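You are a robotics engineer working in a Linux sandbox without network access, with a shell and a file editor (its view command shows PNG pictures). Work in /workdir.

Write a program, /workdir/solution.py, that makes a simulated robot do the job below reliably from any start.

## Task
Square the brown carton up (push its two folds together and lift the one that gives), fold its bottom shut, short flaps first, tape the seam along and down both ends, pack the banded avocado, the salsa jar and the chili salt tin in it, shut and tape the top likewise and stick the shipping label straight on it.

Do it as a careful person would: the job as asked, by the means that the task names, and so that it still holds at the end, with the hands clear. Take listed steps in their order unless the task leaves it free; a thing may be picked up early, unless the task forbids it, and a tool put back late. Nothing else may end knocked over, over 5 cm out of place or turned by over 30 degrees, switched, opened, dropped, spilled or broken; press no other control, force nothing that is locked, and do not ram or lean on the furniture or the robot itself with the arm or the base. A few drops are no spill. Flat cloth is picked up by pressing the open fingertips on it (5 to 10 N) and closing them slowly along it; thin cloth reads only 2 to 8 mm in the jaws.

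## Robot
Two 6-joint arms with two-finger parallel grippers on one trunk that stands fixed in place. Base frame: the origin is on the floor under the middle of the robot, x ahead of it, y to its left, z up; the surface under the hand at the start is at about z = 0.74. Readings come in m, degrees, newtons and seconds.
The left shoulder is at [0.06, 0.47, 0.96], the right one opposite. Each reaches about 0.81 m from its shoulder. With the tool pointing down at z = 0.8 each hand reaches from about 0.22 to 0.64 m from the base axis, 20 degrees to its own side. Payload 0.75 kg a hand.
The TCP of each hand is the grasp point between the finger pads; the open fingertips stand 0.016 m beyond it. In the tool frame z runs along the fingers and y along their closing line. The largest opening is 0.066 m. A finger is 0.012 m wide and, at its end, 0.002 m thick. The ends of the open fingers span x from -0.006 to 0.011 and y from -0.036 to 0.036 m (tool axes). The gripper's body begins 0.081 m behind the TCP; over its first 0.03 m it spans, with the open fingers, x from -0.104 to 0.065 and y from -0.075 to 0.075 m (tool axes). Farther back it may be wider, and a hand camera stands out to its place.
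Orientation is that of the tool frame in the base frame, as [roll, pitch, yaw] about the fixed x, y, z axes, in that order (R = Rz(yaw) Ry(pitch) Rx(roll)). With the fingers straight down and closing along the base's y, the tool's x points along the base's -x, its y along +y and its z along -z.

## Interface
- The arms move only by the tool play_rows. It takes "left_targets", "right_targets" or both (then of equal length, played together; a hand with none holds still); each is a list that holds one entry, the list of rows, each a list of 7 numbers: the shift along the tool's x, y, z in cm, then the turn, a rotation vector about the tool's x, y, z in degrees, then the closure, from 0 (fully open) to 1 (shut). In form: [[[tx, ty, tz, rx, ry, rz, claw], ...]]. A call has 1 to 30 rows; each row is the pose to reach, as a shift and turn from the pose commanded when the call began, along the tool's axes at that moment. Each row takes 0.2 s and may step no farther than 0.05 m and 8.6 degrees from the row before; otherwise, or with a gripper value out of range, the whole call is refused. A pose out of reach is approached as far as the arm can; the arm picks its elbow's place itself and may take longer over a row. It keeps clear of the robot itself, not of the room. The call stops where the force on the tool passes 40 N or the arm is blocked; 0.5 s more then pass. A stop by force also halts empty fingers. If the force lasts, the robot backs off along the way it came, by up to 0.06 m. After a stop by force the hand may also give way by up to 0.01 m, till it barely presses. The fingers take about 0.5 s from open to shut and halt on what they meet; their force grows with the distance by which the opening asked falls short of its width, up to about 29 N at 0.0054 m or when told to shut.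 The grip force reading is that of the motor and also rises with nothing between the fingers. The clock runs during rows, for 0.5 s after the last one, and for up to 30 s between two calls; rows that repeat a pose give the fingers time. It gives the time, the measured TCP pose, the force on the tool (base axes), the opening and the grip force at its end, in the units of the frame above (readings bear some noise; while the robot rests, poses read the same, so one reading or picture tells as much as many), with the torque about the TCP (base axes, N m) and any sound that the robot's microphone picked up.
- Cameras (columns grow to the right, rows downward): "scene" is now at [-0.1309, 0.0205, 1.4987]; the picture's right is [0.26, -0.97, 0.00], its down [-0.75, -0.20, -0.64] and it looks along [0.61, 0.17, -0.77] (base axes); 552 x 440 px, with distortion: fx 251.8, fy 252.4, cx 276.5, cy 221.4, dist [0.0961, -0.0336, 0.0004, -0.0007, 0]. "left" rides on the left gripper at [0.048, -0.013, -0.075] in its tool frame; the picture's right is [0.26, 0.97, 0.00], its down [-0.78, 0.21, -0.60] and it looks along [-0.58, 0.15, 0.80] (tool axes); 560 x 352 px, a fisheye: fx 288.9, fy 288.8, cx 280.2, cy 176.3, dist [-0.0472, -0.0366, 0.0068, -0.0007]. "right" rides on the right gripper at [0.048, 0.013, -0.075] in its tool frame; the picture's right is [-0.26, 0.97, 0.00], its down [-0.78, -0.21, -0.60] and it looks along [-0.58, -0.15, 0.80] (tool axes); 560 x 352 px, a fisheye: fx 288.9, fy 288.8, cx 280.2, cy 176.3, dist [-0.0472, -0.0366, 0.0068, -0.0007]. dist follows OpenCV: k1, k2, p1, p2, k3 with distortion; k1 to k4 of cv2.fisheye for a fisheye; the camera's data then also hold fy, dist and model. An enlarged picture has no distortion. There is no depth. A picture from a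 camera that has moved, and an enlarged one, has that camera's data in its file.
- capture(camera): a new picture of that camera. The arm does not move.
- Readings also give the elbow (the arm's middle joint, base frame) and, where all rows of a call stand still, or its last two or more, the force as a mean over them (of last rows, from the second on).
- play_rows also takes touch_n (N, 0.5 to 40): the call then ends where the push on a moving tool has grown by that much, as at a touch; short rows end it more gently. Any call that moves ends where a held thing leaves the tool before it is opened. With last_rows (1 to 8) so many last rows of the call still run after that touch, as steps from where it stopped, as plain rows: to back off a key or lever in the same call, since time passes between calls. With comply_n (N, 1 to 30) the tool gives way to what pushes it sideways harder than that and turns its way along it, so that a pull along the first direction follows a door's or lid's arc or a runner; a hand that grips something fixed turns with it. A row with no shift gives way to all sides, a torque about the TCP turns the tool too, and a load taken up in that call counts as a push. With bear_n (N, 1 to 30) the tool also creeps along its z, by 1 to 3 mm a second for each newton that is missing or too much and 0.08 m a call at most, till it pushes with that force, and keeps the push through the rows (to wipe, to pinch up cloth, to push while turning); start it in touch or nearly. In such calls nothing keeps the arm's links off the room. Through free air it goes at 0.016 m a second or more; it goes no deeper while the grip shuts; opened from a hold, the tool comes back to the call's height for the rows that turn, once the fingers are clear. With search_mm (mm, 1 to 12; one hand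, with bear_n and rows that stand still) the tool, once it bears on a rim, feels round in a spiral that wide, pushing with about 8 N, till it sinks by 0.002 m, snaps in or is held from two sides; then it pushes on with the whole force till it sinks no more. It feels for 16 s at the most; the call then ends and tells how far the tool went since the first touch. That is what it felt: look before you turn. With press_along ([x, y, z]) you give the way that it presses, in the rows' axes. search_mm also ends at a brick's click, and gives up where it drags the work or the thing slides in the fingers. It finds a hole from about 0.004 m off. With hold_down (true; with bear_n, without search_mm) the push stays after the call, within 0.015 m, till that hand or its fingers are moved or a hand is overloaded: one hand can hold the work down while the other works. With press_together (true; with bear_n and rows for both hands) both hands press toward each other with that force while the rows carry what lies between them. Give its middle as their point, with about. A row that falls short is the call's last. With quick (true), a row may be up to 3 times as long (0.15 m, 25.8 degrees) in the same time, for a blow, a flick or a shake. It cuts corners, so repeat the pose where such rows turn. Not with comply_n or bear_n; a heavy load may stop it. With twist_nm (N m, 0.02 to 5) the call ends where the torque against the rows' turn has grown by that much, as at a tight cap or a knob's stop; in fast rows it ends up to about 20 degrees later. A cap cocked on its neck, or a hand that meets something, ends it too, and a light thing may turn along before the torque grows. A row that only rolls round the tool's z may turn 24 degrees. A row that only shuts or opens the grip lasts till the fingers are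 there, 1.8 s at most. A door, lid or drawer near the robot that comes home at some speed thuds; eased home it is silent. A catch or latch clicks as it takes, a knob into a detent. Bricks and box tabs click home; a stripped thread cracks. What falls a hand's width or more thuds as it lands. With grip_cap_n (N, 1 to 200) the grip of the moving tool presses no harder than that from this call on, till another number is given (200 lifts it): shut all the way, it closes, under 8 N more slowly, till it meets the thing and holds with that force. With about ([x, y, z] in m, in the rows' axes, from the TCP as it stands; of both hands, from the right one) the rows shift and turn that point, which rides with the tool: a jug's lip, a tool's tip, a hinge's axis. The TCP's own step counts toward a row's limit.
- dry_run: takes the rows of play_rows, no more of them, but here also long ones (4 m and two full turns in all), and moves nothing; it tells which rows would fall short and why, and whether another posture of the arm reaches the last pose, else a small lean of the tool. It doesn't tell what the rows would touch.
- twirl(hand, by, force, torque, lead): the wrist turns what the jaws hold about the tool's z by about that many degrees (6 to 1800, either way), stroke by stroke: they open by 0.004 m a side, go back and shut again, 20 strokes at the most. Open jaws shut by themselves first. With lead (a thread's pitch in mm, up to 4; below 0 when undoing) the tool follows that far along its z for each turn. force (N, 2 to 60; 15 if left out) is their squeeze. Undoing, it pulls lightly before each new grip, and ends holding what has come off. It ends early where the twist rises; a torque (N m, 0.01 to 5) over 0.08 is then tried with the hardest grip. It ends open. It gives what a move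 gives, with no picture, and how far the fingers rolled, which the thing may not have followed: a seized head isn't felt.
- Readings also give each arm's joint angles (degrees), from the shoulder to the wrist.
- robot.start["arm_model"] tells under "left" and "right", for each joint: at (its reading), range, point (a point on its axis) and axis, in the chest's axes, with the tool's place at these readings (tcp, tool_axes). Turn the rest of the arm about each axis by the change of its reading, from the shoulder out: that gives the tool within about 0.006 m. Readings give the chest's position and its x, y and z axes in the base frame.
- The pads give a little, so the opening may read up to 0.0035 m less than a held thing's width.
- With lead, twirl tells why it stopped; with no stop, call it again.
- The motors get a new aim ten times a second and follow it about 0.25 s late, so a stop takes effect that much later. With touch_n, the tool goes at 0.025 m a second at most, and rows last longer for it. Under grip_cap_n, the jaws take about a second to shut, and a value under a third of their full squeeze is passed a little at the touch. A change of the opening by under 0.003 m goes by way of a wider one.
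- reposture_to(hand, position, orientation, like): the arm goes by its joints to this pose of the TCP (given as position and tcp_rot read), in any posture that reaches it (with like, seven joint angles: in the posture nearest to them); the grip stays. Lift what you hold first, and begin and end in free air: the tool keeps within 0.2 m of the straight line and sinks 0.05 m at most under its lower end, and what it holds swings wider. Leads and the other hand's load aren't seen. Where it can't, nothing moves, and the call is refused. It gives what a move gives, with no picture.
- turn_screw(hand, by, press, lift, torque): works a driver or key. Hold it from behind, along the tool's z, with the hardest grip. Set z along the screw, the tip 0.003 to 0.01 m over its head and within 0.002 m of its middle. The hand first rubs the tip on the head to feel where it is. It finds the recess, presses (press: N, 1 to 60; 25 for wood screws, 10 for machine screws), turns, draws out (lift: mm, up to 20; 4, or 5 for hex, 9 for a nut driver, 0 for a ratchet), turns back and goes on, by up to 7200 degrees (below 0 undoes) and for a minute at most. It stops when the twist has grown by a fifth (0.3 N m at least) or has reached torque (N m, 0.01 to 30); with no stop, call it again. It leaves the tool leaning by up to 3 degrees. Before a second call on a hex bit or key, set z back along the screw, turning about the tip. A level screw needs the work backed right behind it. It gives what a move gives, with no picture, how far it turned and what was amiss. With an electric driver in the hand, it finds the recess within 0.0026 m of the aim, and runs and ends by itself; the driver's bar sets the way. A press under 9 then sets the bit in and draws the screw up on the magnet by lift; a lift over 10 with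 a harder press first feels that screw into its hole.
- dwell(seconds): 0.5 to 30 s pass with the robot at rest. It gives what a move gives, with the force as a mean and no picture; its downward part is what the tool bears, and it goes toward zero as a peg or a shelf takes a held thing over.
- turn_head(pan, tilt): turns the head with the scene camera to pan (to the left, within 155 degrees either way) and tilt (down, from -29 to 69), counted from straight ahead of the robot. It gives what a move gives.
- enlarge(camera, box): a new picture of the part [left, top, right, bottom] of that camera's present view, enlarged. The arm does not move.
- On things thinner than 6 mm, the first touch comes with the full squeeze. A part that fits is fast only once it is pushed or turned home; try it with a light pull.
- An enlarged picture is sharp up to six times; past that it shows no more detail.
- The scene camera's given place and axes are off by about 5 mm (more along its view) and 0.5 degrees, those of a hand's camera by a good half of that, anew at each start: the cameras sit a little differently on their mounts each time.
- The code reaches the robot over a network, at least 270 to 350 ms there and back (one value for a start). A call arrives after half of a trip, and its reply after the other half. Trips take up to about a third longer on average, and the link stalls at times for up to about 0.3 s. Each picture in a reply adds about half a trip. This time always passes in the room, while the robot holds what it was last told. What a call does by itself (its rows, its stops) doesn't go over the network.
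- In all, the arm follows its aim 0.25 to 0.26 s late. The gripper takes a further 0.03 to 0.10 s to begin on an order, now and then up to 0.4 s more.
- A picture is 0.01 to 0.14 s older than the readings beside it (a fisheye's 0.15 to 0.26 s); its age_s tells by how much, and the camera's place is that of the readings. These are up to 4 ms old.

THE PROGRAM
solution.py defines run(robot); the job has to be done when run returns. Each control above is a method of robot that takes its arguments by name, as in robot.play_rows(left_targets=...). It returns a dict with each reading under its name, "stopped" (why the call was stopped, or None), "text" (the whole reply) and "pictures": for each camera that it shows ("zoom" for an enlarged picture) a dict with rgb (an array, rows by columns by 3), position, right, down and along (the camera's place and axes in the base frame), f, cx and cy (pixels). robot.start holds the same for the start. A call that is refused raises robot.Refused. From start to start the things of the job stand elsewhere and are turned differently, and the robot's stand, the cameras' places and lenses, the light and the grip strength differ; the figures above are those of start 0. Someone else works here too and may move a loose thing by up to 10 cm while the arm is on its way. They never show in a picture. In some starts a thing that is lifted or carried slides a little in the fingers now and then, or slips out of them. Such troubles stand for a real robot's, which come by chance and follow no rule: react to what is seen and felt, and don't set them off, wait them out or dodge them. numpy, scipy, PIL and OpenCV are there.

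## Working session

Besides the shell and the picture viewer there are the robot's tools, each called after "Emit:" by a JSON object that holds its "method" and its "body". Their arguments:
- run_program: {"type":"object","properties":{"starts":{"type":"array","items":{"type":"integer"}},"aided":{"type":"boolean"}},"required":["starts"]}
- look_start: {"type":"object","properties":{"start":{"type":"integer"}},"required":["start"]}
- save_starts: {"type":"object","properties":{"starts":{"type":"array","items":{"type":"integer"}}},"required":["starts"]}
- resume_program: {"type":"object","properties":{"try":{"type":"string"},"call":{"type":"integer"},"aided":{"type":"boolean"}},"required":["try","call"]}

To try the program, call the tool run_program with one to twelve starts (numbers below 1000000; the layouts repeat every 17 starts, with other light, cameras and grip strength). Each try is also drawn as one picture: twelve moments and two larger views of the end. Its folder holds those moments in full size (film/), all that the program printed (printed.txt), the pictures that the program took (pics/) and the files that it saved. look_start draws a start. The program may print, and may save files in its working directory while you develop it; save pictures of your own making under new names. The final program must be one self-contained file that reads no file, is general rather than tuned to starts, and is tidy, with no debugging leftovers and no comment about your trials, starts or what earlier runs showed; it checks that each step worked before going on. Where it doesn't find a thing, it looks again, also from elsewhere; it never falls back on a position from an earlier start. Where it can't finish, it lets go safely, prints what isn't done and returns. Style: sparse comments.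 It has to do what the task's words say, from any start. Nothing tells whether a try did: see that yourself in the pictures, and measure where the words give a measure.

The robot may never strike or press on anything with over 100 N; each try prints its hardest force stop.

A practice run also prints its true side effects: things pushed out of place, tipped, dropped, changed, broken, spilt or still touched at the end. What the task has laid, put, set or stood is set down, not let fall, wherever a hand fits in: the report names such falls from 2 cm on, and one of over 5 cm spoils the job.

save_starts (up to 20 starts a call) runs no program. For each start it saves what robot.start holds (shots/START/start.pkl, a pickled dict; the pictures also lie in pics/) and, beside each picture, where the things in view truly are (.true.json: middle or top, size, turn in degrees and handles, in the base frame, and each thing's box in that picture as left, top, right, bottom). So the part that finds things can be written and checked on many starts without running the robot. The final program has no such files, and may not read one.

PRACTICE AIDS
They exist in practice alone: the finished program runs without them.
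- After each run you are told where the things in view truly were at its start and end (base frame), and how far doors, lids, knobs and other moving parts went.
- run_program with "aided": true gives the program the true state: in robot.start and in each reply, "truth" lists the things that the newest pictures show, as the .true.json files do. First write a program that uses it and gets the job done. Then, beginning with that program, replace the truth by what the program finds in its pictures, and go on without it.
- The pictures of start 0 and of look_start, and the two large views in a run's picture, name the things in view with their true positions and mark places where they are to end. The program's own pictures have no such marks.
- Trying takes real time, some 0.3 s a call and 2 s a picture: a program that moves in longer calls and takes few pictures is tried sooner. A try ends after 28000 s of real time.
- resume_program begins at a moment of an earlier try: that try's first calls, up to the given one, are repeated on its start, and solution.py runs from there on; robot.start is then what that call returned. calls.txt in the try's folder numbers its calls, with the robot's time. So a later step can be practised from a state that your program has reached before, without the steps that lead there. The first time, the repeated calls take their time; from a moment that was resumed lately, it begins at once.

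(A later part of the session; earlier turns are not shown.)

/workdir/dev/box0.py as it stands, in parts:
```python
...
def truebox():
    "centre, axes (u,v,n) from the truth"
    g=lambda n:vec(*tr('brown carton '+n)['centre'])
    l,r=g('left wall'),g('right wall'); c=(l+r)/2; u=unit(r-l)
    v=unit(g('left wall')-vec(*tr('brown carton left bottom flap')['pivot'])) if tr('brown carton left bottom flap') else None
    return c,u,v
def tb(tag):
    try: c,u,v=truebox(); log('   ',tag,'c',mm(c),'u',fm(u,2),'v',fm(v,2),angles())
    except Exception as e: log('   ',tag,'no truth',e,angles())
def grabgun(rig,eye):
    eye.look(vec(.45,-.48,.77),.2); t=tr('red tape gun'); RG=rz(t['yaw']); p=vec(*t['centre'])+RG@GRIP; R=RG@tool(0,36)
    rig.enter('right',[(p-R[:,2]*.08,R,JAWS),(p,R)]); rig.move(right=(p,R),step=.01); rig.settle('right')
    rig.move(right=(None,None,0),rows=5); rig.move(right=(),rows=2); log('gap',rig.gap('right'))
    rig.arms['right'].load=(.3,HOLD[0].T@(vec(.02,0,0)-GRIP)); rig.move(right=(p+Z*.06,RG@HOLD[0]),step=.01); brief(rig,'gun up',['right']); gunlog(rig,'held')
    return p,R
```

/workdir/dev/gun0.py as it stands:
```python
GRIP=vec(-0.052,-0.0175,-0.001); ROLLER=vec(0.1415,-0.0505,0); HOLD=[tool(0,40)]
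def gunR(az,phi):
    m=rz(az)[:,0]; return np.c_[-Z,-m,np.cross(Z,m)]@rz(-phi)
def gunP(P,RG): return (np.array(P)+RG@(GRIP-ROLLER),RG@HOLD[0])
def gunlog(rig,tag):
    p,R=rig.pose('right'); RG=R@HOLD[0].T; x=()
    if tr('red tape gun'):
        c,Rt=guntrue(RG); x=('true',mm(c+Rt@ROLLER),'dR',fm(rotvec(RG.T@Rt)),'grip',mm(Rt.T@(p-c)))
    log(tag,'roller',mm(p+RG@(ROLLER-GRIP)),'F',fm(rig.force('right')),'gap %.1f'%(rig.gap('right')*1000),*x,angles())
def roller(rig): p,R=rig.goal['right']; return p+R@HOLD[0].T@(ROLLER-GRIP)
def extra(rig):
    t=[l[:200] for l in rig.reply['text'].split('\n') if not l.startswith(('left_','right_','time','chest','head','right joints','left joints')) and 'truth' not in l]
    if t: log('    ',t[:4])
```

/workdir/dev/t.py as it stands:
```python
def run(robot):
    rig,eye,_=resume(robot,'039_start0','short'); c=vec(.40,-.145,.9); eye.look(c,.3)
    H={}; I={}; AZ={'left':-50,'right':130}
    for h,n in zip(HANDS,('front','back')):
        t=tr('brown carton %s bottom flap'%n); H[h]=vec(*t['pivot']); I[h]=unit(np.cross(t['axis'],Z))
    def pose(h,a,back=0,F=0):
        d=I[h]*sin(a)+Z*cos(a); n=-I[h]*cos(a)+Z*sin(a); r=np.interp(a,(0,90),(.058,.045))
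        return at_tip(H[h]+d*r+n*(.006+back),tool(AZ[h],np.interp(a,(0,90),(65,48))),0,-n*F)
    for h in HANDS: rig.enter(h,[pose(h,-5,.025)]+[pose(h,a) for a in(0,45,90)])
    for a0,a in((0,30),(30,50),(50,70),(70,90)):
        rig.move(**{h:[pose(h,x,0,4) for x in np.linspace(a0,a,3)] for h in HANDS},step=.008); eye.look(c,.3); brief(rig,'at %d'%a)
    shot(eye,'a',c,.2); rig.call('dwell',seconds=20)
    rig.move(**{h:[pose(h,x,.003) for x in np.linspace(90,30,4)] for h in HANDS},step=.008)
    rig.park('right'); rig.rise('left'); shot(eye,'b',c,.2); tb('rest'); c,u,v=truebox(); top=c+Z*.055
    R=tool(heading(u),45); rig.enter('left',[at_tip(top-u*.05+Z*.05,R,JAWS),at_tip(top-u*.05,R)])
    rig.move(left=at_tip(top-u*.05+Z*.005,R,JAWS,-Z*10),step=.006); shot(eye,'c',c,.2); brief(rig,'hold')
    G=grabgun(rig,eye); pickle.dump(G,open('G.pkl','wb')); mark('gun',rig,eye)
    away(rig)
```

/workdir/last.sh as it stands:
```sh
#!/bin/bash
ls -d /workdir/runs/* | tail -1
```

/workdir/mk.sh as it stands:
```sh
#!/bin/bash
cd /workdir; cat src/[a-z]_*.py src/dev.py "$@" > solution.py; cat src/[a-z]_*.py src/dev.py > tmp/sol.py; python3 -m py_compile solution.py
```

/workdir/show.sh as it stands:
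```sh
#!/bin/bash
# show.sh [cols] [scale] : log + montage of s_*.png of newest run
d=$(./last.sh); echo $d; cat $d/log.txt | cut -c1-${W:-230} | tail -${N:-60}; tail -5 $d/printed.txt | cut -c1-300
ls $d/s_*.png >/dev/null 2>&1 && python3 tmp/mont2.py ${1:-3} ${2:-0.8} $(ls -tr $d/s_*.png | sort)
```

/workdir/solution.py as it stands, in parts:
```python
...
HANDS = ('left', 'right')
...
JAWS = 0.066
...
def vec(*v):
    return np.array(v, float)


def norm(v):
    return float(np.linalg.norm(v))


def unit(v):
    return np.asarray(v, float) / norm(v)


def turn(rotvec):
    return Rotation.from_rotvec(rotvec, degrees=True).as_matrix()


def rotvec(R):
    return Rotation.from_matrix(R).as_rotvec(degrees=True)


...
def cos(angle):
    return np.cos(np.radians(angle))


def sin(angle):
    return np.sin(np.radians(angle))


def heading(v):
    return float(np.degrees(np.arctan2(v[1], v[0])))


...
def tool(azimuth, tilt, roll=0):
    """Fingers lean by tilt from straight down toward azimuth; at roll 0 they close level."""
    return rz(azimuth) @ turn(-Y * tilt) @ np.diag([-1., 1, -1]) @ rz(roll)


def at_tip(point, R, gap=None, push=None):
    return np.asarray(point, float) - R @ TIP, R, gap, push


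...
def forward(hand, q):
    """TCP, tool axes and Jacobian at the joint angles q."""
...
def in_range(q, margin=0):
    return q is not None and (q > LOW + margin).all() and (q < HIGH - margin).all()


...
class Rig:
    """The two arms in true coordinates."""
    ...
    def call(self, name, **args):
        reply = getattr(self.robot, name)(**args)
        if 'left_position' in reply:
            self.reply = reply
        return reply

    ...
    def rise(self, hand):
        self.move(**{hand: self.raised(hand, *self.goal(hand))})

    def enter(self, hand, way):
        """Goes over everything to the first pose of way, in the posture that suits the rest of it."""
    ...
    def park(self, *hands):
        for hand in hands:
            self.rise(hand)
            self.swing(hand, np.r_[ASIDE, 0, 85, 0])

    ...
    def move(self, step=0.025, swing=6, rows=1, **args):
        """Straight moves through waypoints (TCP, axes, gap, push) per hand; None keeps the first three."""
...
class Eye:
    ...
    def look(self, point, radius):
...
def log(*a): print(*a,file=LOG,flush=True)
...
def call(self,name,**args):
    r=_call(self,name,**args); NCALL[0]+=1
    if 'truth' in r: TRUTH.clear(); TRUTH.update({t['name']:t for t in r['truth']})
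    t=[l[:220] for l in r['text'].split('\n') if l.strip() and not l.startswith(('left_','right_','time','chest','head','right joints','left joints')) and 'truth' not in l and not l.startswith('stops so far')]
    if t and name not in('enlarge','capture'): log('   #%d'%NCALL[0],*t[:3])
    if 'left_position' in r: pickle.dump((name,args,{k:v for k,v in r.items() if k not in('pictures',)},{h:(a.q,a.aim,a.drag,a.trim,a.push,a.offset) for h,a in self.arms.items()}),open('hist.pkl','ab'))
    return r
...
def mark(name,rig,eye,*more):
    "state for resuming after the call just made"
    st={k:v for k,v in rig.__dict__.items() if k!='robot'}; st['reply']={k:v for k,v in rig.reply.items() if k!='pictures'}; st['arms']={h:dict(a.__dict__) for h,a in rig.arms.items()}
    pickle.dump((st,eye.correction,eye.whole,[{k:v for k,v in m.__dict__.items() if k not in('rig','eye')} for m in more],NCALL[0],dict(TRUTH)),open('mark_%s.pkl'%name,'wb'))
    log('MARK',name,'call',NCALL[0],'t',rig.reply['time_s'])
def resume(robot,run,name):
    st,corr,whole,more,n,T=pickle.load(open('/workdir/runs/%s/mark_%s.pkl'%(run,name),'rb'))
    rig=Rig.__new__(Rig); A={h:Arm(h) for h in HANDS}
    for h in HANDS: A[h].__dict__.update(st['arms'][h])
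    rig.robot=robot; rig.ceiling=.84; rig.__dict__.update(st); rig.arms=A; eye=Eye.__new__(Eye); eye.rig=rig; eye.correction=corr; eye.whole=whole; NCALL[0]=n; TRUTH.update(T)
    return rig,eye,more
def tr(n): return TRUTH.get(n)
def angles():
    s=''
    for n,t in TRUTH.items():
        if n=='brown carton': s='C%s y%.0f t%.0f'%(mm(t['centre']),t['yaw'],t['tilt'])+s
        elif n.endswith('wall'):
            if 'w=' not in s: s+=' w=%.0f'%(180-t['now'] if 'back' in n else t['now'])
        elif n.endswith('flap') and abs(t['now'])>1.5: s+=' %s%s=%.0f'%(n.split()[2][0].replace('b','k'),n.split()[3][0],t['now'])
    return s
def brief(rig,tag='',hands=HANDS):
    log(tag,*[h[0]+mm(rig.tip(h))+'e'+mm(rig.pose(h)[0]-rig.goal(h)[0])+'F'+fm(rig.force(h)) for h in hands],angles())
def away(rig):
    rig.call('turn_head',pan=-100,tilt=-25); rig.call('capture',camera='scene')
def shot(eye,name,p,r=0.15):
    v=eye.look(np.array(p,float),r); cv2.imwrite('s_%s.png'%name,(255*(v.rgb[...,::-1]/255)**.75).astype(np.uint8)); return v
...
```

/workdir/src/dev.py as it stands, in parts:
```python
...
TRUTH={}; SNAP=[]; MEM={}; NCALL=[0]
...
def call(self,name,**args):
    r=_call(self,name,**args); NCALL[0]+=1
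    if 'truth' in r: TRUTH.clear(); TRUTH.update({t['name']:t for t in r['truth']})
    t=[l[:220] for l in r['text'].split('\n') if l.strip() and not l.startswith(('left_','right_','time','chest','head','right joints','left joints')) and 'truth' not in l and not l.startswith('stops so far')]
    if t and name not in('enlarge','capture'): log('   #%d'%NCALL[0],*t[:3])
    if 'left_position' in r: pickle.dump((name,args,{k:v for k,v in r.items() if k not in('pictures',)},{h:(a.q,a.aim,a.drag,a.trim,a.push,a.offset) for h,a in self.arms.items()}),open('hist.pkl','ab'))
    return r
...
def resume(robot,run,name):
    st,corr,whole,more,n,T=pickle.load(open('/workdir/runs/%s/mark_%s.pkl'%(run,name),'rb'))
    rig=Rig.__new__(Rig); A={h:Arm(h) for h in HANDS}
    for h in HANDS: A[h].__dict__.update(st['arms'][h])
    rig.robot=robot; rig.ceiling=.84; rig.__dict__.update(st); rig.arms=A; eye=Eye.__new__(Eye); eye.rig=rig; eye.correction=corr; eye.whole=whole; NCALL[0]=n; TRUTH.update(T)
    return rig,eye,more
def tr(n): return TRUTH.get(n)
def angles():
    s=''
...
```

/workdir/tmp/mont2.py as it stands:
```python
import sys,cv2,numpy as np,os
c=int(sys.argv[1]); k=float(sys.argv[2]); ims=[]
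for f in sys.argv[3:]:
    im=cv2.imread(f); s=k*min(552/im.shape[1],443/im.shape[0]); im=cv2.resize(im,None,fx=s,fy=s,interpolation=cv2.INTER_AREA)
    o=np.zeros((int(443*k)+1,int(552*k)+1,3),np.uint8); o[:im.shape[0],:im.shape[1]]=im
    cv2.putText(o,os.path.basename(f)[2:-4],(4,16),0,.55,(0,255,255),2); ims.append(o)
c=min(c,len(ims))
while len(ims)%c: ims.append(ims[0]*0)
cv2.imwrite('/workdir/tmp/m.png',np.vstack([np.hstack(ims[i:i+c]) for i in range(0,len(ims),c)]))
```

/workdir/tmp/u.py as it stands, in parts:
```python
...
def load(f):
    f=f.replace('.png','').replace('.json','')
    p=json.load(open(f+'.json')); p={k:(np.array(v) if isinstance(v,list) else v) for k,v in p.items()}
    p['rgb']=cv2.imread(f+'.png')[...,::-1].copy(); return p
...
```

Emit:
{"method": "resume_program", "body": {"try": "039_start0", "call": 152, "aided": true}}

```text
start 0: the program crashed; ended at 280 s after 6 calls; force stops 0; side effects: none; picture: runs/040_start0/film.png
truly, at the start (base frame, m): brown carton middle [0.363, -0.065, 0.742], turned -89.0 degrees; banded avocado middle [0.316, 0.183, 0.772], turned -86.0 degrees; brown carton inside top [0.318, -0.066, 0.813], turned -89.0 degrees; salsa jar middle [0.383, 0.24, 0.778], turned -86.0 degrees; chili salt tin middle [0.388, 0.15, 0.761], turned -86.0 degrees; shipping label middle [0.534, 0.18, 0.815], turned -113.0 degrees; brown carton left wall middle [0.362, -0.035, 0.748], turned to 2.0 degrees (shut 90.0, open 0.0); brown carton left bottom flap middle [0.279, -0.037, 0.748], turned to 0.0 degrees (shut 90.0, open 0.0); brown carton front bottom flap middle [0.276, -0.067, 0.742], turned to 0.0 degrees (shut 90.0, open 0.0); brown carton left top flap middle [0.444, -0.033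, 0.748], turned to 0.0 degrees (shut 90.0, open 0.0); brown carton front top flap middle [0.449, -0.063, 0.742], turned to 0.0 degrees (shut 90.0, open 0.0); brown carton back wall middle [0.366, -0.205, 0.751], turned to 178.0 degrees (shut 90.0, open 0.0); brown carton back bottom flap middle [0.279, -0.207, 0.751], turned to 0.0 degrees (shut 90.0, open 0.0); brown carton back top flap middle [0.452, -0.203, 0.751], turned to 0.0 degrees (shut 90.0, open 0.0); goods tray middle [0.352, 0.193, 0.746], turned -86.0 degrees; label feeder middle [0.558, 0.17, 0.777], turned -113.0 degrees
truly, at the end (base frame, m): brown carton middle [0.331, -0.144, 0.861], turned -88.0 degrees; banded avocado middle [0.316, 0.183, 0.772], turned -86.0 degrees; brown carton inside top [0.403, -0.142, 0.906], turned -88.0 degrees; salsa jar middle [0.383, 0.24, 0.778], turned -86.0 degrees; chili salt tin middle [0.388, 0.15, 0.761], turned -86.0 degrees; shipping label middle [0.534, 0.18, 0.815], turned -113.0 degrees; brown carton front bottom flap middle [0.331, -0.144, 0.948], turned to -0.4 degrees (shut 90.0, open 0.0); brown carton right bottom flap middle [0.407, -0.213, 0.919], turned to 72.4 degrees (shut 90.0, open 0.0); brown carton left bottom flap middle [0.4, -0.079, 0.914], turned to 81.3 degrees (shut 90.0, open 0.0); brown carton back bottom flap middle [0.478, -0.146, 0.948], turned to -4.5 degrees (shut 90.0, open 0.0); brown carton right wall middle [0.406, -0.247, 0.861], turned to 87.2 degrees (shut 90.0, open 0.0); brown carton left wall middle [0.4, -0.043, 0.861], turned to 87.2 degrees (shut 90.0, open 0.0); brown carton front top flap middle [0.331, -0.144, 0.775], turned to 0.3 degrees (shut 90.0, open 0.0); brown carton back wall middle [0.475, -0.146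, 0.861], turned to 92.8 degrees (shut 90.0, open 0.0); brown carton left top flap middle [0.4, -0.043, 0.779], turned to 0.0 degrees (shut 90.0, open 0.0); brown carton right top flap middle [0.406, -0.247, 0.779], turned to 0.0 degrees (shut 90.0, open 0.0)
truly, parts that move: brown carton left wall turns from 90 (shut) to 0 (open) degrees: 2 at the start, 2 to 87.3 on the way, 87.2 at the end; brown carton left bottom flap turns from 90 (shut) to 0 (open) degrees: 0 at the start, 0 to 134.9 on the way, 81.3 at the end; brown carton front bottom flap turns from 90 (shut) to 0 (open) degrees: 0 at the start, -8.4 to 0.9 on the way, -0.4 at the end; brown carton left top flap turns from 90 (shut) to 0 (open) degrees: 0 at the start, 0 to 0 on the way, 0 at the end; brown carton front top flap turns from 90 (shut) to 0 (open) degrees: 0 at the start, -9.2 to 1.4 on the way, 0.3 at the end; brown carton back wall turns from 90 (shut) to 0 (open) degrees: 178 at the start, 92.7 to 178 on the way, 92.8 at the end; brown carton back bottom flap turns from 90 (shut) to 0 (open) degrees: 0 at the start, -14 to 0 on the way, -4.5 at the end; brown carton back top flap turns from 90 (shut) to 0 (open) degrees: 0 at the start, 0 to 15.3 on the way, 3.5 at the end
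Traceback (most recent call last):
  File "solution.py", line 636, in run
    for h in HANDS: rig.enter(h,[pose(h,-5,.025)]+[pose(h,a) for a in(0,45,90)])
                    ~~~~~~~~~^^^^^^^^^^^^^^^^^^^^^^^^^^^^^^^^^^^^^^^^^^^^^^^^^^^
  File "solution.py", line 283, in enter
    raise Failed(f'the {hand} hand cannot work at {np.round(way[0][0], 2)}')
<run_path>.Failed: the right hand cannot work at [ 0.52 -0.16  0.98]
```

```bash
cd /workdir; ./show.sh 4 0.8
```

```text
/workdir/runs/040_start0
    for h in HANDS: rig.enter(h,[pose(h,-5,.025)]+[pose(h,a) for a in(0,45,90)])
                    ~~~~~~~~~^^^^^^^^^^^^^^^^^^^^^^^^^^^^^^^^^^^^^^^^^^^^^^^^^^^
  File "solution.py", line 283, in enter
    raise Failed(f'the {hand} hand cannot work at {np.round(way[0][0], 2)}')
<run_path>.Failed: the right hand cannot work at [ 0.52 -0.16  0.98]
```

View /workdir/tmp/m.png

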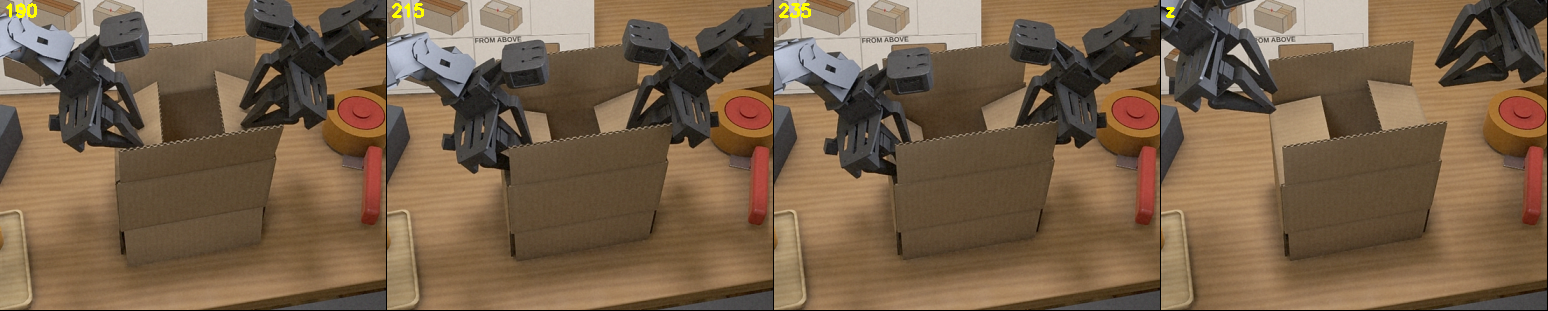

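```bash
cd /workdir; cat > dry.py <<'E'
"kinematic dry run of solution.py: ideal arms, truth frozen"
import os,sys,shutil; shutil.rmtree('/tmp/dry',ignore_errors=True); os.makedirs('/tmp/dry'); src=open('/workdir/solution.py').read(); os.chdir('/tmp/dry')
exec(compile(src,'/workdir/solution.py','exec'))
class Robot:
    class Refused(Exception): pass
def fake(self,name,**a):
    r=dict(self.reply); r.update(stopped=None,text=''); r.pop('truth',None); NCALL[0]+=1
    for h in HANDS:
        arm=self.arms[h]; T=a.get(h+'_targets')
        if T:
            last=np.zeros(7)
            for t in np.array(T[0]):
                if norm(t[:3]-last[:3])>5 or norm(rotvec(turn(last[3:6]).T@turn(t[3:6])))>8.6: log('!! STEP',h,NCALL[0],t-last)
                last=t
            if not in_range(arm.q): log('!! RANGE',h,NCALL[0],arm.q)
        if T or a.get('hand')==h:
            q=arm.q-arm.offset; p,R,_=forward(h,q)
            r[h+'_position']=p; r[h+'_tcp_rot']=Rotation.from_matrix(R).as_euler('xyz',degrees=True); r[h+'_joint angles']=np.insert(q,2,0); r[h+'_finger_gap']=arm.jaws
    self.reply=r
    if name in('enlarge','capture'):
        d=dict(rgb=np.zeros((20,20,3),np.uint8),f=1,cx=0,cy=0,right=X,down=Y,along=Z,position=Z*2); return dict(r,pictures={k:d for k in('zoom','scene','left','right')})
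    return r
Rig.call=fake; Rig.feel=lambda *a,**k:True
try: run(Robot())
finally: print(*[l for l in open('log.txt') if '!!' in l or len(sys.argv)>1][:40],'calls',NCALL[0])
E
sed -i '3i rm -f tmp/m.png' show.sh; sed -i "s/'right':130/'right':108/; s/(65,48)/(58,48)/" dev/t.py; ./mk.sh dev/gun0.py dev/box0.py dev/t.py; python3 dry.py 2>&1 | tail -8
```

```text
    try: run(Robot())
         ~~~^^^^^^^^^
  File "/workdir/solution.py", line 644, in run
    G=grabgun(rig,eye); pickle.dump(G,open('G.pkl','wb')); mark('gun',rig,eye)
  File "/workdir/solution.py", line 623, in grabgun
    eye.look(vec(.45,-.48,.77),.2); t=tr('red tape gun'); RG=rz(t['yaw']); p=vec(*t['centre'])+RG@GRIP; R=RG@tool(0,36)
                                                                ~^^^^^^^
TypeError: 'NoneType' object is not subscriptable
```

```bash
cd /workdir; python3 - <<'E'
s=open('src/dev.py').read()
s=s.replace("if 'truth' in r: TRUTH.clear(); TRUTH.update({t['name']:t for t in r['truth']})","""if 'truth' in r:
        [TRUTH.pop(k) for k in list(TRUTH) if 'carton' in k]; TRUTH.update({t['name']:t for t in r['truth']})""")
s=s.replace("NCALL[0]=n; TRUTH.update(T)","NCALL[0]=n\n    f='/workdir/runs/030_%s/D.pkl'%run.split('_')[1]\n    if os.path.exists(f): TRUTH.update({k:v for k,v in pickle.load(open(f,'rb'))[1].items() if 'carton' not in k})\n    TRUTH.update(T)")
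open('src/dev.py','w').write(s)
E
./mk.sh dev/gun0.py dev/box0.py dev/t.py; python3 dry.py 2>&1 | tail -8
```

```text
/workdir/solution.py:581: RuntimeWarning: invalid value encountered in arccos
  return np.r_[(R@vec(-0.093,-0.0175,0)-h)*1000,np.degrees(np.arccos(R[2,2]))-t['tilt'],v*.05]
calls 193
```

Emit:
{"method": "resume_program", "body": {"try": "039_start0", "call": 152, "aided": true}}

```text
start 0: the program ran to its end; ended at 360 s after 42 calls; force stops 0; side effects: gk carton left bottom is still touched; gk gun is still touched; picture: runs/041_start0/film.png
truly, at the start (base frame, m): brown carton middle [0.363, -0.065, 0.742], turned -89.0 degrees; banded avocado middle [0.316, 0.183, 0.772], turned -86.0 degrees; brown carton inside top [0.318, -0.066, 0.813], turned -89.0 degrees; salsa jar middle [0.383, 0.24, 0.778], turned -86.0 degrees; chili salt tin middle [0.388, 0.15, 0.761], turned -86.0 degrees; shipping label middle [0.534, 0.18, 0.815], turned -113.0 degrees; brown carton left wall middle [0.362, -0.035, 0.748], turned to 2.0 degrees (shut 90.0, open 0.0); brown carton left bottom flap middle [0.279, -0.037, 0.748], turned to 0.0 degrees (shut 90.0, open 0.0); brown carton front bottom flap middle [0.276, -0.067, 0.742], turned to 0.0 degrees (shut 90.0, open 0.0); brown carton left top flap middle [0.444, -0.033, 0.748], turned to 0.0 degrees (shut 90.0, open 0.0); brown carton front top flap middle [0.449, -0.063, 0.742], turned to 0.0 degrees (shut 90.0, open 0.0); brown carton back wall middle [0.366, -0.205, 0.751], turned to 178.0 degrees (shut 90.0, open 0.0); brown carton back bottom flap middle [0.279, -0.207, 0.751], turned to 0.0 degrees (shut 90.0, open 0.0); brown carton back top flap middle [0.452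, -0.203, 0.751], turned to 0.0 degrees (shut 90.0, open 0.0); goods tray middle [0.352, 0.193, 0.746], turned -86.0 degrees; label feeder middle [0.558, 0.17, 0.777], turned -113.0 degrees
truly, at the end (base frame, m): brown carton middle [0.354, -0.145, 0.861], turned -92.0 degrees; brown carton inside top [0.426, -0.148, 0.906], turned -92.0 degrees; brown carton left bottom flap middle [0.428, -0.079, 0.891], turned to 118.5 degrees (shut 90.0, open 0.0); brown carton left wall middle [0.43, -0.047, 0.861], turned to 88.7 degrees (shut 90.0, open 0.0); red tape gun middle [0.462, -0.446, 0.823], turned -25.0 degrees; brown carton front bottom flap middle [0.355, -0.145, 0.948], turned to 0.6 degrees (shut 90.0, open 0.0); brown carton back bottom flap middle [0.494, -0.153, 0.948], turned to 5.7 degrees (shut 90.0, open 0.0); brown carton back wall middle [0.498, -0.153, 0.861], turned to 91.3 degrees (shut 90.0, open 0.0); brown carton right bottom flap middle [0.424, -0.217, 0.919], turned to 72.9 degrees (shut 90.0, open 0.0); brown carton left top flap middle [0.43, -0.047, 0.779], turned to 0.0 degrees (shut 90.0, open 0.0); brown carton front top flap middle [0.355, -0.145, 0.775], turned to 0.6 degrees (shut 90.0, open 0.0); brown carton right wall middle [0.422, -0.251, 0.861], turned to 88.7 degrees (shut 90.0, open 0.0); brown carton right top flap middle [0.422, -0.251, 0.779], turned to 0.0 degrees (shut 90.0, open 0.0); carton leaflet middle [0.775, -0.037, 0.873], turned -96.0 degrees
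truly, parts that move: brown carton left wall turns from 90 (shut) to 0 (open) degrees: 2 at the start, 2 to 90.9 on the way, 88.7 at the end; brown carton left bottom flap turns from 90 (shut) to 0 (open) degrees: 0 at the start, 0 to 118.5 on the way, 118.5 at the end; brown carton front bottom flap turns from 90 (shut) to 0 (open) degrees: 0 at the start, -0.4 to 9.5 on the way, 0.6 at the end; brown carton left top flap turns from 90 (shut) to 0 (open) degrees: 0 at the start, 0 to 0 on the way, 0 at the end; brown carton front top flap turns from 90 (shut) to 0 (open) degrees: 0 at the start, 0 to 4.4 on the way, 0.6 at the end; brown carton back wall turns from 90 (shut) to 0 (open) degrees: 178 at the start, 89 to 178 on the way, 91.3 at the end; brown carton back bottom flap turns from 90 (shut) to 0 (open) degrees: 0 at the start, -4.5 to 17.2 on the way, 5.7 at the end; brown carton back top flap turns from 90 (shut) to 0 (open) degrees: 0 at the start, 0 to 0 on the way, 0 at the end
```

```bash
cd /workdir; sed -i 's/np.arccos(R\[2,2\])/np.arccos(min(1,R[2,2]))/' src/dev.py; ./show.sh 4 0.8
```

```text
/workdir/runs/041_start0
at 30 l(329,-154,962)e(-23,-11,1)F(-12,13,1) r(463,-154,964)e(9,-7,2)F(23,4,2) C(322,-147,861) y-95 t90 kb=11 fb=9 rb=73 w=90 lb=81 ft=2
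at 50 l(324,-162,950)e(-42,-19,1)F(-14,13,4) r(459,-157,963)e(18,-11,13)F(22,5,10) C(320,-151,861) y-95 t90 fb=7 kb=14 rb=73 w=91 lb=81 ft=2
at 70 l(320,-167,935)e(-53,-24,1)F(-18,18,6) r(457,-159,960)e(24,-12,26)F(24,4,19) C(318,-151,861) y-95 t90 fb=7 kb=14 rb=74 w=91 lb=82 ft=4
at 90 l(319,-170,930)e(-57,-27,12)F(-18,16,13) r(462,-165,938)e(31,-18,20)F(21,1,22) C(318,-151,861) y-96 t90 kb=15 fb=8 w=91 rb=74 lb=82 ft=4
    rest c (426,-150,861) u (-0.04,-1.00,0.00) v (0.00,0.00,-1.00) C(354,-145,861) y-92 t90 lb=81 rb=73 kb=6 w=89
hold l(425,-95,899)e(-2,4,-22)F(1,-2,5) r(292,-471,1063)e(-2,-1,0)F(3,-1,-1) C(354,-145,861) y-92 t90 lb=113 w=89 kb=6 rb=73
gap 0.0218
gun up r(415,-442,811)e(-1,-1,-2)F(8,3,-12) C(354,-145,861) y-92 t90 lb=118 w=89 kb=6 rb=73
held roller (569,-551,826) F (8,3,-12) gap 21.8 true (569,-550,822) dR (-1,0,1) grip (-51,-16,2) C(354,-145,861) y-92 t90 lb=118 w=89 kb=6 rb=73
MARK gun call 192 t 357.0
```

View /workdir/tmp/m.png

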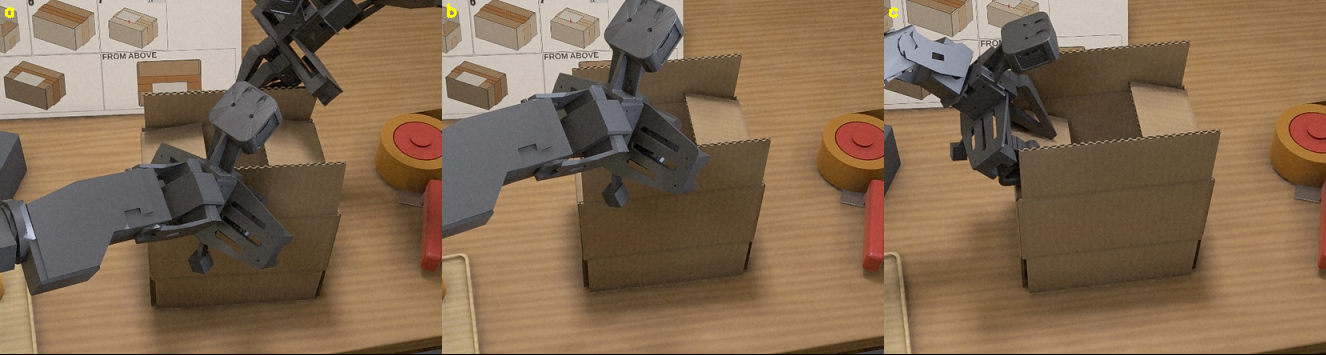

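```bash
cd /workdir
cat > dev/t.py <<'E'
def run(robot):
    rig,eye,_=resume(robot,'039_start0','short'); c=vec(.40,-.145,.9); eye.look(c,.3)
    H={}; I={}
    for h in HANDS:
        t=tr('brown carton %s bottom flap'%h); H[h]=vec(*t['pivot']); I[h]=unit(np.cross(t['axis'],Z))
    def pose(h,a,back=0,F=0):
        d=I[h]*sin(a)+Z*cos(a); n=-I[h]*cos(a)+Z*sin(a); r=.042
        return at_tip(H[h]+d*r+n*(.006+back),tool(heading(I[h]),22,55 if h=='right' else -55),0,-n*F)
    for h in HANDS: rig.enter(h,[pose(h,70,.02)]+[pose(h,a) for a in(90,135)])
    for hold in (30,30):
        rig.move(**{h:[pose(h,x,0,4) for x in np.linspace(70,137,5)] for h in HANDS},step=.008); eye.look(c,.3); brief(rig,'at')
        rig.call('dwell',seconds=hold)
        rig.move(**{h:[pose(h,x,.003) for x in np.linspace(135,70,5)] for h in HANDS},step=.008); log('      back',hold,angles())
    for h in HANDS: rig.rise(h)
    eye.look(c,.3); log(angles()); mark('short',rig,eye)
    AZ={'left':-50,'right':108}
    for h,n in zip(HANDS,('front','back')):
        t=tr('brown carton %s bottom flap'%n); H[h]=vec(*t['pivot']); I[h]=unit(np.cross(t['axis'],Z))
    def pose(h,a,back=0,F=0):
        d=I[h]*sin(a)+Z*cos(a); n=-I[h]*cos(a)+Z*sin(a); r=np.interp(a,(0,90),(.058,.045))
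        return at_tip(H[h]+d*r+n*(.006+back),tool(AZ[h],np.interp(a,(0,90),(58,48))),0,-n*F)
    for h in HANDS: rig.enter(h,[pose(h,-5,.025)]+[pose(h,a) for a in(0,45,90)])
    for a0,a in((0,30),(30,50),(50,70),(70,90)):
        rig.move(**{h:[pose(h,x,0,4) for x in np.linspace(a0,a,3)] for h in HANDS},step=.008); eye.look(c,.3); brief(rig,'at %d'%a)
        if tr('brown carton front bottom flap')['now']<a-35: return
    shot(eye,'a',c,.2); rig.call('dwell',seconds=30)
    rig.move(**{h:[pose(h,x,.003) for x in np.linspace(90,40,4)] for h in HANDS},step=.008)
    rig.park('right'); rig.rise('left'); shot(eye,'b',c,.2); tb('rest'); c,u,v=truebox(); top=c+Z*.055; mark('long',rig,eye)
    R=tool(heading(u),45); rig.enter('left',[at_tip(top-u*.05+Z*.05,R,JAWS),at_tip(top-u*.05,R)])
    rig.move(left=at_tip(top-u*.05+Z*.005,R,JAWS,-Z*10),step=.006); shot(eye,'c',c,.2); brief(rig,'hold')
    G=grabgun(rig,eye); pickle.dump(G,open('G.pkl','wb')); mark('gun',rig,eye)
    away(rig)
E
./mk.sh dev/gun0.py dev/box0.py dev/t.py; python3 dry.py 2>&1 | tail -4
```

```text
                    ~~~~~~~~~^^^^^^^^^^^^^^^^^^^^^^^^^^^^^^^^^^^^^^^^^^^^^^^^^
  File "/workdir/solution.py", line 283, in enter
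    raise Failed(f'the {hand} hand cannot work at {np.round(way[0][0], 2)}')
Failed: the left hand cannot work at [ 0.4  -0.07  0.96]
```

Emit:
{"method": "resume_program", "body": {"try": "039_start0", "call": 152, "aided": true}}

```text
start 0: the program crashed; ended at 269 s after 1 calls; force stops 0; side effects: none; picture: runs/042_start0/film.png
truly, at the start (base frame, m): brown carton middle [0.363, -0.065, 0.742], turned -89.0 degrees; banded avocado middle [0.316, 0.183, 0.772], turned -86.0 degrees; brown carton inside top [0.318, -0.066, 0.813], turned -89.0 degrees; salsa jar middle [0.383, 0.24, 0.778], turned -86.0 degrees; chili salt tin middle [0.388, 0.15, 0.761], turned -86.0 degrees; shipping label middle [0.534, 0.18, 0.815], turned -113.0 degrees; brown carton left wall middle [0.362, -0.035, 0.748], turned to 2.0 degrees (shut 90.0, open 0.0); brown carton left bottom flap middle [0.279, -0.037, 0.748], turned to 0.0 degrees (shut 90.0, open 0.0); brown carton front bottom flap middle [0.276, -0.067, 0.742], turned to 0.0 degrees (shut 90.0, open 0.0); brown carton left top flap middle [0.444, -0.033, 0.748], turned to 0.0 degrees (shut 90.0, open 0.0); brown carton front top flap middle [0.449, -0.063, 0.742], turned to 0.0 degrees (shut 90.0, open 0.0); brown carton back wall middle [0.366, -0.205, 0.751], turned to 178.0 degrees (shut 90.0, open 0.0); brown carton back bottom flap middle [0.279, -0.207, 0.751], turned to 0.0 degrees (shut 90.0, open 0.0); brown carton back top flap middle [0.452, -0.203, 0.751], turned to 0.0 degrees (shut 90.0, open 0.0); goods tray middle [0.352, 0.193, 0.746], turned -86.0 degrees; label feeder middle [0.558, 0.17, 0.777], turned -113.0 degrees
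truly, at the end (base frame, m): brown carton middle [0.331, -0.144, 0.861], turned -88.0 degrees; banded avocado middle [0.316, 0.183, 0.772], turned -86.0 degrees; brown carton inside top [0.403, -0.142, 0.906], turned -88.0 degrees; salsa jar middle [0.383, 0.24, 0.778], turned -86.0 degrees; chili salt tin middle [0.388, 0.15, 0.761], turned -86.0 degrees; shipping label middle [0.534, 0.18, 0.815], turned -113.0 degrees; brown carton right bottom flap middle [0.407, -0.213, 0.919], turned to 72.4 degrees (shut 90.0, open 0.0); brown carton left bottom flap middle [0.4, -0.079, 0.914], turned to 81.3 degrees (shut 90.0, open 0.0); brown carton front bottom flap middle [0.331, -0.144, 0.948], turned to -0.4 degrees (shut 90.0, open 0.0); brown carton back bottom flap middle [0.478, -0.146, 0.948], turned to -4.5 degrees (shut 90.0, open 0.0); brown carton left wall middle [0.4, -0.043, 0.861], turned to 87.2 degrees (shut 90.0, open 0.0); brown carton right wall middle [0.406, -0.247, 0.861], turned to 87.2 degrees (shut 90.0, open 0.0); brown carton back wall middle [0.475, -0.146, 0.861], turned to 92.8 degrees (shut 90.0, open 0.0); brown carton left top flap middle [0.4, -0.043, 0.779], turned to 0.0 degrees (shut 90.0, open 0.0); brown carton right top flap middle [0.406, -0.247, 0.779], turned to 0.0 degrees (shut 90.0, open 0.0); brown carton front top flap middle [0.331, -0.144, 0.775], turned to 0.3 degrees (shut 90.0, open 0.0)
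truly, parts that move: brown carton left wall turns from 90 (shut) to 0 (open) degrees: 2 at the start, 2 to 87.2 on the way, 87.2 at the end; brown carton left bottom flap turns from 90 (shut) to 0 (open) degrees: 0 at the start, 0 to 81.3 on the way, 81.3 at the end; brown carton front bottom flap turns from 90 (shut) to 0 (open) degrees: 0 at the start, -0.4 to 0 on the way, -0.4 at the end; brown carton left top flap turns from 90 (shut) to 0 (open) degrees: 0 at the start, 0 to 0 on the way, 0 at the end; brown carton front top flap turns from 90 (shut) to 0 (open) degrees: 0 at the start, 0 to 0.3 on the way, 0.3 at the end; brown carton back wall turns from 90 (shut) to 0 (open) degrees: 178 at the start, 92.8 to 178 on the way, 92.8 at the end; brown carton back bottom flap turns from 90 (shut) to 0 (open) degrees: 0 at the start, -4.5 to 0 on the way, -4.5 at the end; brown carton back top flap turns from 90 (shut) to 0 (open) degrees: 0 at the start, 0 to 0 on the way, 0 at the end
Traceback (most recent call last):
  File "solution.py", line 640, in run
    for h in HANDS: rig.enter(h,[pose(h,70,.02)]+[pose(h,a) for a in(90,135)])
                    ~~~~~~~~~^^^^^^^^^^^^^^^^^^^^^^^^^^^^^^^^^^^^^^^^^^^^^^^^^
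  File "solution.py", line 283, in enter
    raise Failed(f'the {hand} hand cannot work at {np.round(way[0][0], 2)}')
<run_path>.Failed: the left hand cannot work at [ 0.4  -0.07  0.96]
```

```bash
cd /workdir; ./show.sh 4 0.8
```

```text
/workdir/runs/042_start0
    for h in HANDS: rig.enter(h,[pose(h,70,.02)]+[pose(h,a) for a in(90,135)])
                    ~~~~~~~~~^^^^^^^^^^^^^^^^^^^^^^^^^^^^^^^^^^^^^^^^^^^^^^^^^
  File "solution.py", line 283, in enter
    raise Failed(f'the {hand} hand cannot work at {np.round(way[0][0], 2)}')
<run_path>.Failed: the left hand cannot work at [ 0.4  -0.07  0.96]
```

View /workdir/tmp/m.png

```text
The path /workdir/tmp/m.png does not exist. Please provide a valid path.
```

```bash
cd /workdir; sed -i "s/tool(heading(I\[h\]),22,55/tool(heading(I[h]),np.interp(a,(70,135),(40,25)),55/" dev/t.py; ./mk.sh dev/gun0.py dev/box0.py dev/t.py; python3 dry.py 2>&1 | tail -4
```

```text
calls 182
```

Emit:
{"method": "resume_program", "body": {"try": "039_start0", "call": 152, "aided": true}}

```text
start 0: the program ran to its end; ended at 381 s after 32 calls; force stops 0; side effects: gk carton back bottom is still touched; gk carton front bottom is still touched; picture: runs/043_start0/film.png
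truly, at the start (base frame, m): brown carton middle [0.363, -0.065, 0.742], turned -89.0 degrees; banded avocado middle [0.316, 0.183, 0.772], turned -86.0 degrees; brown carton inside top [0.318, -0.066, 0.813], turned -89.0 degrees; salsa jar middle [0.383, 0.24, 0.778], turned -86.0 degrees; chili salt tin middle [0.388, 0.15, 0.761], turned -86.0 degrees; shipping label middle [0.534, 0.18, 0.815], turned -113.0 degrees; brown carton left wall middle [0.362, -0.035, 0.748], turned to 2.0 degrees (shut 90.0, open 0.0); brown carton left bottom flap middle [0.279, -0.037, 0.748], turned to 0.0 degrees (shut 90.0, open 0.0); brown carton front bottom flap middle [0.276, -0.067, 0.742], turned to 0.0 degrees (shut 90.0, open 0.0); brown carton left top flap middle [0.444, -0.033, 0.748], turned to 0.0 degrees (shut 90.0, open 0.0); brown carton front top flap middle [0.449, -0.063, 0.742], turned to 0.0 degrees (shut 90.0, open 0.0); brown carton back wall middle [0.366, -0.205, 0.751], turned to 178.0 degrees (shut 90.0, open 0.0); brown carton back bottom flap middle [0.279, -0.207, 0.751], turned to 0.0 degrees (shut 90.0, open 0.0); brown carton back top flap middle [0.452, -0.203, 0.751], turned to 0.0 degrees (shut 90.0, open 0.0); goods tray middle [0.352, 0.193, 0.746], turned -86.0 degrees; label feeder middle [0.558, 0.17, 0.777], turned -113.0 degrees
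truly, at the end (base frame, m): brown carton middle [0.32, -0.147, 0.861], turned -93.0 degrees; banded avocado middle [0.316, 0.183, 0.772], turned -86.0 degrees; brown carton inside top [0.392, -0.151, 0.906], turned -93.0 degrees; salsa jar middle [0.383, 0.24, 0.778], turned -86.0 degrees; chili salt tin middle [0.388, 0.15, 0.761], turned -86.0 degrees; shipping label middle [0.534, 0.18, 0.815], turned -113.0 degrees; brown carton front bottom flap middle [0.331, -0.148, 0.946], turned to 17.5 degrees (shut 90.0, open 0.0); brown carton back bottom flap middle [0.452, -0.155, 0.946], turned to 19.9 degrees (shut 90.0, open 0.0); brown carton right bottom flap middle [0.388, -0.218, 0.914], turned to 80.7 degrees (shut 90.0, open 0.0); brown carton back wall middle [0.464, -0.155, 0.861], turned to 89.9 degrees (shut 90.0, open 0.0); brown carton left bottom flap middle [0.396, -0.085, 0.913], turned to 81.5 degrees (shut 90.0, open 0.0); brown carton right wall middle [0.386, -0.253, 0.861], turned to 90.1 degrees (shut 90.0, open 0.0); brown carton left wall middle [0.398, -0.049, 0.861], turned to 90.1 degrees (shut 90.0, open 0.0); brown carton front top flap middle [0.323, -0.147, 0.775], turned to 3.4 degrees (shut 90.0, open 0.0); brown carton back top flap middle [0.464, -0.155, 0.775], turned to -0.7 degrees (shut 90.0, open 0.0); brown carton right top flap middle [0.386, -0.253, 0.779], turned to 0.0 degrees (shut 90.0, open 0.0)
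truly, parts that move: brown carton left wall turns from 90 (shut) to 0 (open) degrees: 2 at the start, 2 to 90.1 on the way, 90.1 at the end; brown carton left bottom flap turns from 90 (shut) to 0 (open) degrees: 0 at the start, 0 to 130.5 on the way, 81.5 at the end; brown carton front bottom flap turns from 90 (shut) to 0 (open) degrees: 0 at the start, -0.4 to 17.5 on the way, 17.5 at the end; brown carton left top flap turns from 90 (shut) to 0 (open) degrees: 0 at the start, 0 to 0 on the way, 0 at the end; brown carton front top flap turns from 90 (shut) to 0 (open) degrees: 0 at the start, -0.8 to 3.4 on the way, 3.4 at the end; brown carton back wall turns from 90 (shut) to 0 (open) degrees: 178 at the start, 89.9 to 178 on the way, 89.9 at the end; brown carton back bottom flap turns from 90 (shut) to 0 (open) degrees: 0 at the start, -4.5 to 19.9 on the way, 19.9 at the end; brown carton back top flap turns from 90 (shut) to 0 (open) degrees: 0 at the start, -0.7 to 0 on the way, -0.7 at the end
```

```bash
cd /workdir; ./show.sh 4 0.8
```

```text
/workdir/runs/043_start0
at l(402,-78,889)e(3,-2,7)F(-7,7,6) r(408,-211,887)e(2,3,6)F(-6,1,10) C(333,-144,861) y-88 t90 rb=131 lb=130 w=87 kb=-4
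      back 30 C(332,-144,861) y-88 t90 lb=81 rb=79 w=87 kb=-4
at l(402,-79,888)e(3,-2,7)F(-6,5,5) r(408,-210,887)e(1,4,5)F(-8,-0,14) C(333,-144,861) y-88 t90 rb=131 lb=130 w=87 kb=-4
      back 30 C(332,-143,861) y-88 t90 rb=79 lb=81 w=87 kb=-4
C(332,-143,861) y-88 t90 lb=81 rb=79 kb=-4 w=87
MARK short call 170 t 357.3
at 30 l(336,-150,961)e(-17,-7,-0)F(-10,11,2) r(461,-150,963)e(6,-4,2)F(19,4,3) C(324,-146,861) y-93 t90 kb=15 fb=14 rb=80 lb=81 w=90
at 50 l(333,-158,950)e(-33,-16,0)F(-12,13,3) r(457,-154,959)e(15,-9,9)F(22,4,7) C(322,-147,861) y-94 t90 fb=17 kb=19 rb=80 w=90 lb=81 ft=2
at 70 l(327,-165,934)e(-47,-22,0)F(-14,12,4) r(457,-160,950)e(23,-14,16)F(22,5,10) C(320,-147,861) y-93 t90 fb=18 kb=20 rb=81 w=90 lb=81 ft=3
```

View /workdir/tmp/m.png

```text
The path /workdir/tmp/m.png does not exist. Please provide a valid path.
```

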